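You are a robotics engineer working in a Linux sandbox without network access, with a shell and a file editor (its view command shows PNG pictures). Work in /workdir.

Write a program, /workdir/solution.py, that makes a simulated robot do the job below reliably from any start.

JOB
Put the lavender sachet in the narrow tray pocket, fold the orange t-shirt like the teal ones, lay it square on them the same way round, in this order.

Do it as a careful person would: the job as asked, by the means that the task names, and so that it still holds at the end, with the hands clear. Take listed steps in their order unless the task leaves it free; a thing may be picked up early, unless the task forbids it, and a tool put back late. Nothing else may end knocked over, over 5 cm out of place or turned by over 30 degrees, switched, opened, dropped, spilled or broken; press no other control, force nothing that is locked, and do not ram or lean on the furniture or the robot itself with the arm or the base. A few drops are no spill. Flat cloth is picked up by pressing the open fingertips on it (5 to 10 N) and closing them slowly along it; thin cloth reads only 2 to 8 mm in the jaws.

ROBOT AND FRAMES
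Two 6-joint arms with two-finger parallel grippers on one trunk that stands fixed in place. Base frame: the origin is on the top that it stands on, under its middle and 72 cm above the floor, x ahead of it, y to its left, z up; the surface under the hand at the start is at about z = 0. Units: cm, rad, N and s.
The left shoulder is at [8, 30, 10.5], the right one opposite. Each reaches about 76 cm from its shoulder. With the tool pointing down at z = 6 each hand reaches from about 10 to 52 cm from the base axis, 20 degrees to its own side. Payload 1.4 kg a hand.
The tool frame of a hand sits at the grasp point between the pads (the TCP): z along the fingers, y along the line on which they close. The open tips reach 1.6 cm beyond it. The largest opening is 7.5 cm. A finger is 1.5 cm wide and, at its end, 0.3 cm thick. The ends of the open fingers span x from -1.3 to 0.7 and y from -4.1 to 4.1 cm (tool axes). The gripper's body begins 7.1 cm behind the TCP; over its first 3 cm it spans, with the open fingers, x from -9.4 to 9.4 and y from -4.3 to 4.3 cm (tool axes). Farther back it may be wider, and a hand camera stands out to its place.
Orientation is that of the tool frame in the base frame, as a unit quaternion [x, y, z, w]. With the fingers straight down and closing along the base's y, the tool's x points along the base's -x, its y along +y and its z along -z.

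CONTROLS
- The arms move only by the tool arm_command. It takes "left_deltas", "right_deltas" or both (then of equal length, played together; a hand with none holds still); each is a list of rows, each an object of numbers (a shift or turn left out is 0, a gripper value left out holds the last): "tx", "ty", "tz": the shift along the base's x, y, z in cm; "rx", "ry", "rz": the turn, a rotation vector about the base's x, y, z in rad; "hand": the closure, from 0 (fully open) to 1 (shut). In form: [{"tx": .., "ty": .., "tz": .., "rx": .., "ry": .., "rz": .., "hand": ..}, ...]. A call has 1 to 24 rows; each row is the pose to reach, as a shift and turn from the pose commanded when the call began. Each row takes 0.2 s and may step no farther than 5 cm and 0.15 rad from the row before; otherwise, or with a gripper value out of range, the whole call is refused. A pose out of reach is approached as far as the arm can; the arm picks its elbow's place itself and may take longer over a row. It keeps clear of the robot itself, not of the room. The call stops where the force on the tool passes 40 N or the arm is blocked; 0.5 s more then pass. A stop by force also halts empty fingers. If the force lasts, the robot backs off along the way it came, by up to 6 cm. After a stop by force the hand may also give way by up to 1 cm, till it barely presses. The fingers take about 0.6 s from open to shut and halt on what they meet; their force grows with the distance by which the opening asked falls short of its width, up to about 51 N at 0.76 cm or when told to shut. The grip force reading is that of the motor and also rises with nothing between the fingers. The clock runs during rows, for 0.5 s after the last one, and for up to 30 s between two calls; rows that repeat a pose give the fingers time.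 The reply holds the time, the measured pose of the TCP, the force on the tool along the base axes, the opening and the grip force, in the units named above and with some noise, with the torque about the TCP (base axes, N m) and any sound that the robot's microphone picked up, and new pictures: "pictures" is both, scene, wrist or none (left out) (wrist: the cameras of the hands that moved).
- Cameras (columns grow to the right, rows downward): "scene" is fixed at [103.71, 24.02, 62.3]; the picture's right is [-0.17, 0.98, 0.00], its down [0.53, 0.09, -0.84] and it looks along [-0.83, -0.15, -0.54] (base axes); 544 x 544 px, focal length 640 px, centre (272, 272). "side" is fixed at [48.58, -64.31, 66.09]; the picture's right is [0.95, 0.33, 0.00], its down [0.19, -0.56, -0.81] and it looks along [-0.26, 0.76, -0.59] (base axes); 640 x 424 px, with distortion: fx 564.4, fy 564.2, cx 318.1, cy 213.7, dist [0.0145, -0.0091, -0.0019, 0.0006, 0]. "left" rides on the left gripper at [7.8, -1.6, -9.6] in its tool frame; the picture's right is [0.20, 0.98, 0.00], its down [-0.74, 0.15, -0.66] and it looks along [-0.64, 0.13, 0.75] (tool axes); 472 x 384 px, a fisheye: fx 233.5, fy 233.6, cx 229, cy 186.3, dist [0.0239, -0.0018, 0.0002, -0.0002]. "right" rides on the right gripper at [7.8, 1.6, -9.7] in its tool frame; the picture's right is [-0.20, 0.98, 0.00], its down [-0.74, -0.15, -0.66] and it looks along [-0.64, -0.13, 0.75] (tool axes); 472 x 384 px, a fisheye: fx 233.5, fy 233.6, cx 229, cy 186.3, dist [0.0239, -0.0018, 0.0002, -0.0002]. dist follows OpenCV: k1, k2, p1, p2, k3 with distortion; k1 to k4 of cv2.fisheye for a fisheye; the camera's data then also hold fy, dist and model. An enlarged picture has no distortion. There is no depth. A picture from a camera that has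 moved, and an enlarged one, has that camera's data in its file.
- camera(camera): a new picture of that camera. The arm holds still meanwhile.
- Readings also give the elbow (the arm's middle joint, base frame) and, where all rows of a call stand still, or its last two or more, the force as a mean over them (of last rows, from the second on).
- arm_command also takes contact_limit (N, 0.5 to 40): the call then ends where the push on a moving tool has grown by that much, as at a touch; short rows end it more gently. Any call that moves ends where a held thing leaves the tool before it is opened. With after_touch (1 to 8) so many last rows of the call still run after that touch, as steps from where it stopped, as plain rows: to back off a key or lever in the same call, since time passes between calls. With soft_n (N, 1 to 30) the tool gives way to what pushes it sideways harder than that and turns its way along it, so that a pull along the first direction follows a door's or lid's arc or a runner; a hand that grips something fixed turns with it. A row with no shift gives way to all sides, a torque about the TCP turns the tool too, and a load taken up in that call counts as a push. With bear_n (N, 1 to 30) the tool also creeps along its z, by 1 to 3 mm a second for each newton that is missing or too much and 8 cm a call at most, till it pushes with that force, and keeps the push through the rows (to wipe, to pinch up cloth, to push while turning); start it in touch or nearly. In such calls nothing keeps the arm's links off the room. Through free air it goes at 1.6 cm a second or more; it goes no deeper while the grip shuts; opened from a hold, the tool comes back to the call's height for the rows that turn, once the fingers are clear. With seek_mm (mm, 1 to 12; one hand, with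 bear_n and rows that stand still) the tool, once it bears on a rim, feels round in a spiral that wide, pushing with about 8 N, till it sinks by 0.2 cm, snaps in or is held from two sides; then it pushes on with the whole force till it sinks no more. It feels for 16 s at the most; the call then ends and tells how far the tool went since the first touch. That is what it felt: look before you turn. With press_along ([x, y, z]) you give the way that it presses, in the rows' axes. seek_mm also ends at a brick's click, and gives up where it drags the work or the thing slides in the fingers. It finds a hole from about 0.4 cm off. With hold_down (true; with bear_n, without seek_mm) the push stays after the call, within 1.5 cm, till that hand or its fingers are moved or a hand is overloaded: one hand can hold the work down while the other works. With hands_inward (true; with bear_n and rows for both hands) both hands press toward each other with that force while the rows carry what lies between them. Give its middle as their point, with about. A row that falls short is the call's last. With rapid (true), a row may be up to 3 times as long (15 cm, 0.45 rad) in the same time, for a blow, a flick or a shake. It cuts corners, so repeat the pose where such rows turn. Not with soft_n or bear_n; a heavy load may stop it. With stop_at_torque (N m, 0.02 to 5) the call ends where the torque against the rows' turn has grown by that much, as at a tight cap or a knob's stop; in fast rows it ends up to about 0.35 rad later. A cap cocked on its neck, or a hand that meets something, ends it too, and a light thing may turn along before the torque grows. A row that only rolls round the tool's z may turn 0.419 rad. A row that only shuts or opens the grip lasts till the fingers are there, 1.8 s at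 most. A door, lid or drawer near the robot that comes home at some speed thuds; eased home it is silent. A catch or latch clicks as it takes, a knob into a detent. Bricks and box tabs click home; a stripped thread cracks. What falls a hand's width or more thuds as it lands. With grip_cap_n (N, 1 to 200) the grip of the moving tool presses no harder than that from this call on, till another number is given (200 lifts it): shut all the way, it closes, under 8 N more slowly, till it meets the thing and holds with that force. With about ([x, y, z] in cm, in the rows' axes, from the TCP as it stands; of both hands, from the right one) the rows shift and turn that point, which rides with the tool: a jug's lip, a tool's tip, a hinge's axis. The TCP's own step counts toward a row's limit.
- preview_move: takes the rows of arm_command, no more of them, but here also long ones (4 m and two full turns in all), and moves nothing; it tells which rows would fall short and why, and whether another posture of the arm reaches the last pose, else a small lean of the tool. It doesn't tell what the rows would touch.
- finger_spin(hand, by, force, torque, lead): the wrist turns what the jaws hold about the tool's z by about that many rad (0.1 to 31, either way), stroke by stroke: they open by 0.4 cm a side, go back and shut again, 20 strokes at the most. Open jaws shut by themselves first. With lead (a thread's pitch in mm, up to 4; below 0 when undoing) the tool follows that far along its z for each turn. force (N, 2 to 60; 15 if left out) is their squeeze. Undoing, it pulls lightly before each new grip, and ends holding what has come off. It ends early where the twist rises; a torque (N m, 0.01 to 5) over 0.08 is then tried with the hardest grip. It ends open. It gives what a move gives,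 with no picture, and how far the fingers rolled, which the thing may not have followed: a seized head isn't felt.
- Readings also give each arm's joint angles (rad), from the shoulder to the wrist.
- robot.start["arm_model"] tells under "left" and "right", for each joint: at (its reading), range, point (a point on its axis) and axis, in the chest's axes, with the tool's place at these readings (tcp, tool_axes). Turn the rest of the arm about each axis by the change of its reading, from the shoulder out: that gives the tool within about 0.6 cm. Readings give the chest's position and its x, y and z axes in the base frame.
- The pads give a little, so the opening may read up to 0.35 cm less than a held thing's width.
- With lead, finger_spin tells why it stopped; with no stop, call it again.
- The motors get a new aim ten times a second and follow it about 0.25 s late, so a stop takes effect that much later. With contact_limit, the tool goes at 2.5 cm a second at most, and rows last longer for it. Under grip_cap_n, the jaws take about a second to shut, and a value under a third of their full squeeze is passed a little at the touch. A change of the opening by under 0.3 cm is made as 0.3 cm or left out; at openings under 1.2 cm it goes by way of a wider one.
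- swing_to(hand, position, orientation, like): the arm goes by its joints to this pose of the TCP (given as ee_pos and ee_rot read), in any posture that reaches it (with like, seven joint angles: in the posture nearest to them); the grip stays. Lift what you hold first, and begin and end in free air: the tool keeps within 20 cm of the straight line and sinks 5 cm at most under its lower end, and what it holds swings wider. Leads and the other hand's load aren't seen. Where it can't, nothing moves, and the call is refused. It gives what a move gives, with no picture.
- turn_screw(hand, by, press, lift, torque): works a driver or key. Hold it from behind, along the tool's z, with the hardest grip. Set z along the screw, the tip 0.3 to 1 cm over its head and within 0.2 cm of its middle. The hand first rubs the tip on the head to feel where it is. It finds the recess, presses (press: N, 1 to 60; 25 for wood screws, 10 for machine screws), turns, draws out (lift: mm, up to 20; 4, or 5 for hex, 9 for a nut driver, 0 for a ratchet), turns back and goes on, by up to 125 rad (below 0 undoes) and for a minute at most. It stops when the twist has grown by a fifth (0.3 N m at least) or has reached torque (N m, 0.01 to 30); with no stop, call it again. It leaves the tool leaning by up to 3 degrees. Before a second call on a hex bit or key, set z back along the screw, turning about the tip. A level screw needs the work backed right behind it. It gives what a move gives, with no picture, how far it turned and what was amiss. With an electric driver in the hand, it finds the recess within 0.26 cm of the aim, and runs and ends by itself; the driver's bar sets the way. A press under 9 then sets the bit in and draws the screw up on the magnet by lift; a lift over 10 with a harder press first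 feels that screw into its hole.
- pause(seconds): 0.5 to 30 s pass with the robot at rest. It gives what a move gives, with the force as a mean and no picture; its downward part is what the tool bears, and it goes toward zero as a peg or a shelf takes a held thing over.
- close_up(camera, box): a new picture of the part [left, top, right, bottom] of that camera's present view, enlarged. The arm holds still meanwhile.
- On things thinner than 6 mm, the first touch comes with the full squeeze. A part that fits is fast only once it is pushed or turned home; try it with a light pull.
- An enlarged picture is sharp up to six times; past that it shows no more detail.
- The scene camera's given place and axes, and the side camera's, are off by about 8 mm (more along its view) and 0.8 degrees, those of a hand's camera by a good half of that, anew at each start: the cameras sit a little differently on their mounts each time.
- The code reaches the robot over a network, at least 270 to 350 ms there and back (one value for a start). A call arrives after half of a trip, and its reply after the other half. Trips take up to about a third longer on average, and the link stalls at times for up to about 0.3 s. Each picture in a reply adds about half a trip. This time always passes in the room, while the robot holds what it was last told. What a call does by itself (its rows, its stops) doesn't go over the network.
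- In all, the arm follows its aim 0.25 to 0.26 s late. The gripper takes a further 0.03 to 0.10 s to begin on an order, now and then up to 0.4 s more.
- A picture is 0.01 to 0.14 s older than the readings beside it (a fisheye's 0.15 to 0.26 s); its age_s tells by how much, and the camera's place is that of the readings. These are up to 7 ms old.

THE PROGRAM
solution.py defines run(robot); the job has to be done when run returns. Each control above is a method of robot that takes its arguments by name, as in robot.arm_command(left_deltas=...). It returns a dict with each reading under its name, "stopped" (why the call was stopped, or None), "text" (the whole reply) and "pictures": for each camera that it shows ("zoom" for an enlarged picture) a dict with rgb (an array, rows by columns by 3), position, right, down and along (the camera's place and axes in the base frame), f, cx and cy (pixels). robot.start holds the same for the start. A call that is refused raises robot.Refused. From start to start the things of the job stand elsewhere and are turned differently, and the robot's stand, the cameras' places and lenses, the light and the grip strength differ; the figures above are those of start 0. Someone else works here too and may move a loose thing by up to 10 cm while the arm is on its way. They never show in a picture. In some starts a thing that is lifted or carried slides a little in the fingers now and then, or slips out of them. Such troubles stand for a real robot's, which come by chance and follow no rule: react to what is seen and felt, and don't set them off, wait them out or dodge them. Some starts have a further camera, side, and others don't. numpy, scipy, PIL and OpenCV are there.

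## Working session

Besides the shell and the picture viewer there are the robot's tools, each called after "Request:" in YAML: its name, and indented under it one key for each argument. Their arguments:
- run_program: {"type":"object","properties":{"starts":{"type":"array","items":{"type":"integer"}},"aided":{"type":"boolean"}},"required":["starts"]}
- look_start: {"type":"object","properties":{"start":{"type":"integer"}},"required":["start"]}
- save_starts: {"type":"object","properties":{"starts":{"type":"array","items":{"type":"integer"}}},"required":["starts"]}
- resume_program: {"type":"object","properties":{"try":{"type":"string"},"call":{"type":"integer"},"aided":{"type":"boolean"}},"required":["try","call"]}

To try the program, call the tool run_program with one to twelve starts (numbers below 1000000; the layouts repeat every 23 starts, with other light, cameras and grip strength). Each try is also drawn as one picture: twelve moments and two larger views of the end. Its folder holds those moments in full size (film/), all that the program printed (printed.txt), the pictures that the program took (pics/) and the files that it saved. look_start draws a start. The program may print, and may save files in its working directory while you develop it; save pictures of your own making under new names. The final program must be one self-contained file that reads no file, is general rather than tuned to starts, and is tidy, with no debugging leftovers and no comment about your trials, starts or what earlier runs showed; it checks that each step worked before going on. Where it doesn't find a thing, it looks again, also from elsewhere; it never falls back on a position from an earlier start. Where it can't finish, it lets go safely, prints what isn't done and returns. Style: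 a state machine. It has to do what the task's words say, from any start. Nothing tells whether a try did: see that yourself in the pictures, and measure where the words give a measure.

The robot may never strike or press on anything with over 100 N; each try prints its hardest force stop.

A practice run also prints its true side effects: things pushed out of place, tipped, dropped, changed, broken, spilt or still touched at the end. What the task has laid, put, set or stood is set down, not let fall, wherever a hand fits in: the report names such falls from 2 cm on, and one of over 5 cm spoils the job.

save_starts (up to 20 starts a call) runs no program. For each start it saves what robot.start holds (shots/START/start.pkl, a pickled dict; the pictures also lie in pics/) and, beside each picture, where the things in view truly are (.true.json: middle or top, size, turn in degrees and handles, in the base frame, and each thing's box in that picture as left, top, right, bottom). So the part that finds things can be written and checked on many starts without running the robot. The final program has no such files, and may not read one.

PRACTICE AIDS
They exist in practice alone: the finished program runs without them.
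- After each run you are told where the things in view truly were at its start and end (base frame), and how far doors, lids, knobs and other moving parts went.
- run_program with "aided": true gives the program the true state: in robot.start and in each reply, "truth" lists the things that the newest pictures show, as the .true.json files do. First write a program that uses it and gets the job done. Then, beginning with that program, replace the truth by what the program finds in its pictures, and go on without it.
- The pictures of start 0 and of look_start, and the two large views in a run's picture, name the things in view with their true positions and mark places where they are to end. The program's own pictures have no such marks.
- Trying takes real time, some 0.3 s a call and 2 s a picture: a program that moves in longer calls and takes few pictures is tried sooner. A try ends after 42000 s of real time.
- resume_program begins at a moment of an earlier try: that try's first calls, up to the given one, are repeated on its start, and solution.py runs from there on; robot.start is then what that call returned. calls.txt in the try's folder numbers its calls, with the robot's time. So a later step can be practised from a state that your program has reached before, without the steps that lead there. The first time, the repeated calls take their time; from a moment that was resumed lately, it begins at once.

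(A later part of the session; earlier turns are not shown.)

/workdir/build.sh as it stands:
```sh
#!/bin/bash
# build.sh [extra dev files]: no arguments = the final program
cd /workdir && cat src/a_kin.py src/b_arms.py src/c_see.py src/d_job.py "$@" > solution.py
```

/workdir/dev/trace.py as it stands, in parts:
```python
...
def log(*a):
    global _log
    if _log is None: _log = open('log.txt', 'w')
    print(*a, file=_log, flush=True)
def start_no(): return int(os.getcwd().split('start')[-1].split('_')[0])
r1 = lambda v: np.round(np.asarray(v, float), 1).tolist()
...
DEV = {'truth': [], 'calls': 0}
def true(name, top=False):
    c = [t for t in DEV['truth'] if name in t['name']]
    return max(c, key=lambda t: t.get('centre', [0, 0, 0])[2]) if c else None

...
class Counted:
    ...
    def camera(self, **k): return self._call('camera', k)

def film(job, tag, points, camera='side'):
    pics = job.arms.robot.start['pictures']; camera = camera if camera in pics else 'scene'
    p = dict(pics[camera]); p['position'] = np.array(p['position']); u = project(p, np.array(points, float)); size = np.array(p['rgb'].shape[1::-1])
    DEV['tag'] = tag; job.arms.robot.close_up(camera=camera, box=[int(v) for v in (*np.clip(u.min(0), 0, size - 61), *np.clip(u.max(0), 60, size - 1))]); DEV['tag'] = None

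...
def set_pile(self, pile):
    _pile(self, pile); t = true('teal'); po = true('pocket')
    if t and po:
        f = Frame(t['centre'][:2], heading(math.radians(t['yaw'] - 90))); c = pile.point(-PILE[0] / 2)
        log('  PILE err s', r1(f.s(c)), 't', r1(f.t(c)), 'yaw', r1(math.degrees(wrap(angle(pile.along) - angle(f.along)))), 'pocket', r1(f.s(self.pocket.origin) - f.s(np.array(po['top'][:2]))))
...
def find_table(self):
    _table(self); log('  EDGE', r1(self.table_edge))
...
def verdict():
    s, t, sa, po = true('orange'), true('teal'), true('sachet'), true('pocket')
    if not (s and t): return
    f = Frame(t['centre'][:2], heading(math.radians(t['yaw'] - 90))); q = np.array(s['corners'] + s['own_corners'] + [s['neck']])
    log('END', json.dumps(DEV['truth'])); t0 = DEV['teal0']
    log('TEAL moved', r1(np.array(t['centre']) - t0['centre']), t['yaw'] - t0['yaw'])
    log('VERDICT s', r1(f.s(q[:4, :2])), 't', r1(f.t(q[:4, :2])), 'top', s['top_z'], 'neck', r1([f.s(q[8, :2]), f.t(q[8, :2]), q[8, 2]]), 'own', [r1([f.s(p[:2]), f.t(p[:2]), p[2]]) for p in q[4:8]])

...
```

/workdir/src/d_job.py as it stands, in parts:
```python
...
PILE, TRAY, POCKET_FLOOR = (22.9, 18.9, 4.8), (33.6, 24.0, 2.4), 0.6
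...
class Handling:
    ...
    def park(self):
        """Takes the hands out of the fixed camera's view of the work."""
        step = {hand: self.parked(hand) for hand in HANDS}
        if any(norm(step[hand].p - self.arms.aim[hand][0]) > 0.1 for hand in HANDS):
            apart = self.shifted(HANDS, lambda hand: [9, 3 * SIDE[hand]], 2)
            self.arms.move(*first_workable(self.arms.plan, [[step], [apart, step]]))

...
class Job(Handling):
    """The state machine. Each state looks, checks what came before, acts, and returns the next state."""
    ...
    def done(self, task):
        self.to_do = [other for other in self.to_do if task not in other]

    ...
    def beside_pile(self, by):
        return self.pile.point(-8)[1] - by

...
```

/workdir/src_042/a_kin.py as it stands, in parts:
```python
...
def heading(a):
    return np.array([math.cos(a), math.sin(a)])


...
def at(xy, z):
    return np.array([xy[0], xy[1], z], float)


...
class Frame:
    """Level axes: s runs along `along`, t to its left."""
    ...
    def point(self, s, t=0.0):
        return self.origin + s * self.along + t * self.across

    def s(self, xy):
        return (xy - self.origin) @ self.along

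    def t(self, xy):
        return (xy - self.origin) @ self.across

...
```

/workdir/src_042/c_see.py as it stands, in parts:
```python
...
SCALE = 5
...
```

```bash
cd /workdir && cat > dev/r043.py <<'EOF'
LIMIT = 9999
TEAL = {1050: (25.6, 44.9, 90), 1014: (31.1, 20.6, 92), 1019: (31.1, 20.8, 89), 1039: (30.4, 30.1, 92)}
_fb = Job.find_bulges
def find_bulges(self, points):
    b = _fb(self, points); s, t = self.pile_middle.s(points), self.pile_middle.t(points)
    log('  BULGES', b, 'area', round(len(points) / SCALE ** 2), *([r1((side * t[abs(s - k) < 0.5]).max(initial=0)) for k in range(-9, 11)] for side in (1, -1)))
    job = self; c = at(self.pile_middle.origin, 5); film(self, 'pile', [c + [a * 16, b_ * 16, 0] for a in (1, -1) for b_ in (1, -1)], 'scene'); verdict()
    return b
Job.find_bulges = find_bulges

def run(robot):
    n = start_no(); r = Counted(robot); start = dict(robot.start); start['pictures'] = {}
    for c in ('scene', 'side', 'left', 'right'):
        try: start['pictures'][c] = r.camera(camera=c)['pictures'][c]
        except Exception as e: log('no', c)
    r.start = start; DEV['teal0'] = true('teal') or {'centre': [0, 0, 0], 'yaw': 0}
    try:
        job = DEV['job'] = Job(r); x, y, yaw = TEAL[n]; f = Frame([x, y], heading(math.radians(yaw - 90)))
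        job.set_pile(Frame(f.point(PILE[0] / 2), f.along)); job.lane = min(np.clip(-9, job.beside_pile(34), job.beside_pile(32.2)), 3)
        job.park(); job.find_table(); job.done('sachet'); job.done('fold')
        job.survey = job.check_stack; job.run()
    except Exception as e: log('CRASH', traceback.format_exc()); print('crash', str(e)[:80])
    verdict()
EOF
./build.sh dev/trace.py dev/r043.py && python -c "import solution"; tail -4 runs/041_start1014/calls.txt
```

```text
98 299.2 s arm_command
99 301.3 s arm_command
100 304.8 s arm_command
101 307.8 s arm_command
```

Request:
resume_program:
  try: "042_start1050"
  call: 104
  aided: true

```text
start 1050: the program ran to its end; ended at 339 s after 17 calls; force stops 0; side effects: none; picture: runs/043_start1050/film.png
truly, at the start (base frame, cm): lavender sachet middle [45.1, 24.4, 1.1], turned 85.0 degrees; narrow tray pocket top [42.0, 44.9, 0.6], turned 89.0 degrees; orange t-shirt middle [35.1, -3.1, 3.2], its own corners (two of the hem, then the upper outer ends) [[42.8, -1.0, 0.1], [35.8, -3.3, 0.1], [28.3, 5.6, 0.1], [42.0, -9.5, 0.1]], the middle of its top edge [26.4, -2.5, 0.5], 21% lying open; laundry tray middle [28.8, 45.1, 1.2], turned 89.0 degrees; folded teal t-shirt middle [25.6, 44.9, 3.7], turned 90.0 degrees; folded teal t-shirt middle [25.4, 45.4, 1.6], turned 89.0 degrees; tap pin middle [33.7, 20.0, -30.8], turned 90.0 degrees
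truly, at the end (base frame, cm): lavender sachet middle [41.6, 44.8, 1.7], turned -90.0 degrees; narrow tray pocket top [42.0, 44.9, 0.6], turned 89.0 degrees; orange t-shirt middle [26.2, 45.6, 6.0], its own corners (two of the hem, then the upper outer ends) [[17.6, 40.2, 5.6], [18.9, 48.6, 5.9], [25.7, 50.3, 5.7], [28.9, 34.8, 4.5]], the middle of its top edge [15.1, 47.4, 5.0], 27% lying open; folded teal t-shirt middle [25.6, 44.9, 3.7], turned 90.0 degrees; folded teal t-shirt middle [25.4, 45.4, 1.6], turned 89.0 degrees; laundry tray middle [28.8, 45.1, 1.2], turned 89.0 degrees
Not done: lay it neatly on the pile
```

```bash
cd /workdir; cp final_042.py solution.py; ls runs/043_start1050 runs/043_start1050/pics; cut -c1-420 runs/043_start1050/log.txt | grep -v '^END'
```

```text
runs/043_start1050:
calls.txt
film
film.png
log.txt
pics
printed.txt
solution.py

runs/043_start1050/pics:
137_scene.json
137_scene.png
138_side.json
138_side.png
139_left.json
139_left.png
140_right.json
140_right.png
142_scene.json
142_scene.png
143_left.json
143_left.png
144_zoom.json
144_zoom.png
149_left.json
149_left.png
150_zoom.json
150_zoom.png
152_scene.json
152_scene.png
153_zoom.json
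153_zoom.png
154_zoom.json
154_zoom.png
  PIC 1 None scene scene
  PIC 2 None side side
  PIC 3 None left left
  PIC 4 None right right
  PILE err s 0.0 t 0.0 yaw 0.0 pocket -0.0
[312.4 real 4] n3 gap41.8 l cmd[26.0, 29.0, 19.0] at[26.4, 29.0, 19.1] Fz-2.2 w3.59 r cmd[26.0, -23.0, 19.0] at[26.1, -23.0, 19.1] Fz1.1 w2.96 
  PIC 6 None scene scene
  EDGE 55.4
  PIC 7 None - left
[316.6 real 12] n13 gap42.6 l cmd[25.6, 47.4, 20.0] at[25.9, 47.2, 20.6] Fz2.1 w7.47 left
  BULGES {-1: np.int64(4)} area 350 [7.9, 9.5, 9.7, 9.7, 9.7, 9.7, 9.5, 9.3, 9.3, 9.1, 8.9, 8.9, 8.7, 8.7, 8.5, 8.3, 8.3, 8.3, 8.3, 8.3] [5.3, 6.3, 6.5, 6.5, 5.1, 7.1, 8.3, 8.9, 9.3, 9.5, 9.5, 9.3, 9.9, 10.1, 10.1, 9.7, 8.3, 8.3, 8.3, 8.1]
  PIC 8 pile scene zoom
TRUTH pile 316.6 8 {"name": "orange t-shirt", "centre": [26.2, 45.6, 6.0], "corners": [[14.3, 40.8, 7.3], [35.2, 37.3, 6.1], [35.8, 53.8, 6.0], [15.7, 55.1, 4.4]], "top_z": 8.2, "own_corners": [[17.6, 40.2, 5.6], [18.9, 48.6, 5.9], [25.7, 50.3, 5.7], [29.0, 34.8, 4.5]], "lies_open": 0.27, "neck": [15.1, 47.4, 5.0]}
TEAL moved [0.0, 0.0, 0.0] 0.0
VERDICT s [-11.3, 9.6, 10.2, -9.9] t [-4.1, -7.6, 8.9, 10.2] top 8.2 neck [-10.5, 2.5, 5.0] own [[-8.0, -4.7, 5.6], [-6.7, 3.7, 5.9], [0.1, 5.4, 5.7], [3.4, -10.1, 4.5]]
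[323.1 real 33] n24 gap43.5 l cmd[28.1, 34.1, 5.8] at[28.2, 34.0, 6.3] Fz-0.6 w0.59 
[325.3 real 27] n7 gap43.5 l cmd[28.1, 31.5, 11.8] at[28.1, 31.6, 11.8] Fz-3.4 w0.59 
[329.4 real 33] n16 gap47.5 l cmd[28.1, 39.4, 11.0] at[28.1, 39.4, 11.0] Fz-3.9 w3.65 
  PIC 12 None - left
[332.9 real 12] n13 gap46.8 l cmd[25.6, 47.4, 20.0] at[25.8, 47.4, 20.1] Fz-1.7 w7.5 left
  BULGES {} area 318 [0.0, 1.5, 8.3, 9.3, 9.9, 9.9, 9.9, 9.9, 9.7, 9.5, 9.3, 9.3, 9.3, 9.1, 8.9, 8.9, 8.7, 8.7, 8.5, 8.5] [3.3, 4.1, 4.5, 5.1, 5.3, 4.5, 2.7, 7.1, 7.5, 7.9, 8.5, 8.5, 8.5, 8.1, 8.3, 8.7, 8.7, 7.1, 7.3, 7.3]
  PIC 13 pile scene zoom
TRUTH pile 332.9 13 {"name": "orange t-shirt", "centre": [26.2, 45.6, 6.0], "corners": [[14.3, 40.9, 7.3], [35.2, 37.3, 6.1], [35.8, 53.8, 6.0], [15.7, 55.1, 4.4]], "top_z": 8.2, "own_corners": [[17.6, 40.2, 5.6], [18.9, 48.6, 5.9], [25.7, 50.3, 5.7], [28.9, 34.8, 4.5]], "lies_open": 0.27, "neck": [15.1, 47.4, 5.0]}
TEAL moved [0.0, 0.0, 0.0] 0.0
VERDICT s [-11.3, 9.6, 10.2, -9.9] t [-4.0, -7.6, 8.9, 10.2] top 8.2 neck [-10.5, 2.5, 5.0] own [[-8.0, -4.7, 5.6], [-6.7, 3.7, 5.9], [0.1, 5.4, 5.7], [3.3, -10.1, 4.5]]
  extents [-8.2, 12.2, -8.1, 9.5]
[336.9 real 8] n11 gap41.8 l cmd[26.0, 29.0, 19.0] at[26.3, 29.1, 19.5] Fz-0.8 w7.5 r cmd[26.0, -23.0, 19.0] at[26.1, -23.0, 19.0] Fz0.6 w2.96 
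  PIC 15 None scene scene
  PIC 16 None scene zoom
TRUTH None 336.9 16 {"name": "orange t-shirt", "centre": [26.2, 45.6, 6.0], "corners": [[14.3, 40.9, 7.3], [35.2, 37.3, 6.1], [35.8, 53.8, 6.0], [15.7, 55.1, 4.4]], "top_z": 8.2, "own_corners": [[17.6, 40.2, 5.6], [18.9, 48.6, 5.9], [25.7, 50.3, 5.7], [28.9, 34.8, 4.5]], "lies_open": 0.27, "neck": [15.1, 47.4, 5.0]}
  BULGES {-1: np.int64(5)} area 423 [11.3, 11.3, 11.3, 11.3, 11.3, 11.3, 11.3, 11.3, 11.1, 10.9, 10.7, 10.7, 10.5, 10.5, 10.5, 10.3, 10.3, 10.3, 9.9, 9.3] [7.3, 7.9, 7.9, 7.5, 7.7, 7.9, 8.1, 8.5, 8.7, 8.9, 9.1, 9.3, 9.7, 10.3, 10.5, 10.5, 7.9, 7.7, 7.5, 6.3]
  PIC 17 pile scene zoom
TRUTH pile 336.9 17 {"name": "orange t-shirt", "centre": [26.2, 45.6, 6.0], "corners": [[14.3, 40.9, 7.3], [35.2, 37.3, 6.1], [35.8, 53.8, 6.0], [15.7, 55.1, 4.4]], "top_z": 8.2, "own_corners": [[17.6, 40.2, 5.6], [18.9, 48.6, 5.9], [25.7, 50.3, 5.7], [28.9, 34.8, 4.5]], "lies_open": 0.27, "neck": [15.1, 47.4, 5.0]}
TEAL moved [0.0, 0.0, 0.0] 0.0
VERDICT s [-11.3, 9.6, 10.2, -9.9] t [-4.0, -7.6, 8.9, 10.2] top 8.2 neck [-10.5, 2.5, 5.0] own [[-8.0, -4.7, 5.6], [-6.7, 3.7, 5.9], [0.1, 5.4, 5.7], [3.3, -10.1, 4.5]]
TEAL moved [0.0, 0.0, 0.0] 0.0
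VERDICT s [-11.3, 9.6, 10.2, -9.9] t [-4.0, -7.6, 8.9, 10.2] top 8.2 neck [-10.5, 2.5, 5.0] own [[-8.0, -4.7, 5.6], [-6.7, 3.7, 5.9], [0.1, 5.4, 5.7], [3.3, -10.1, 4.5]]
```

View /workdir/runs/043_start1050/film.png

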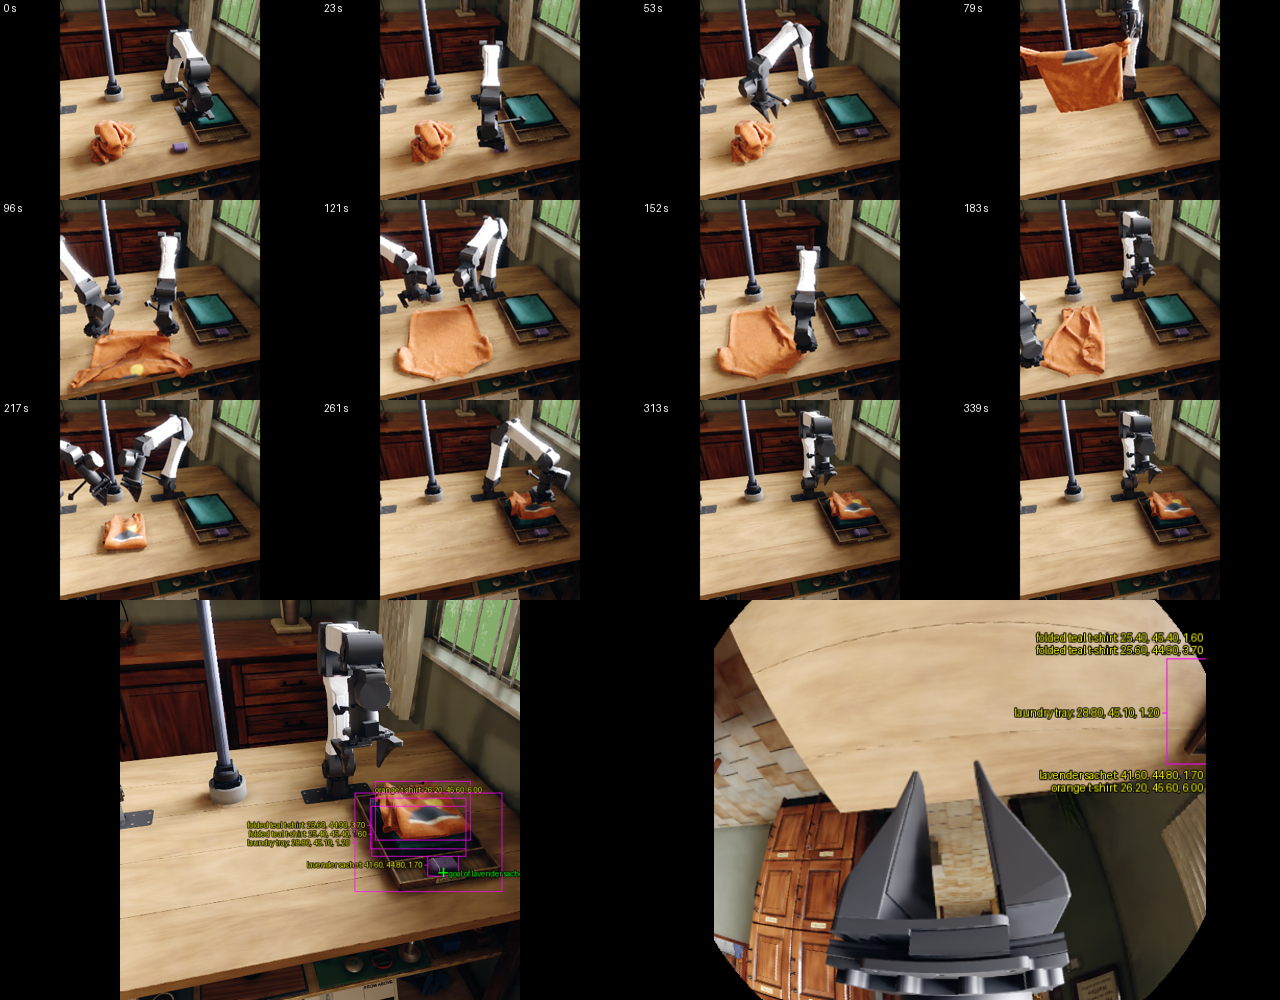

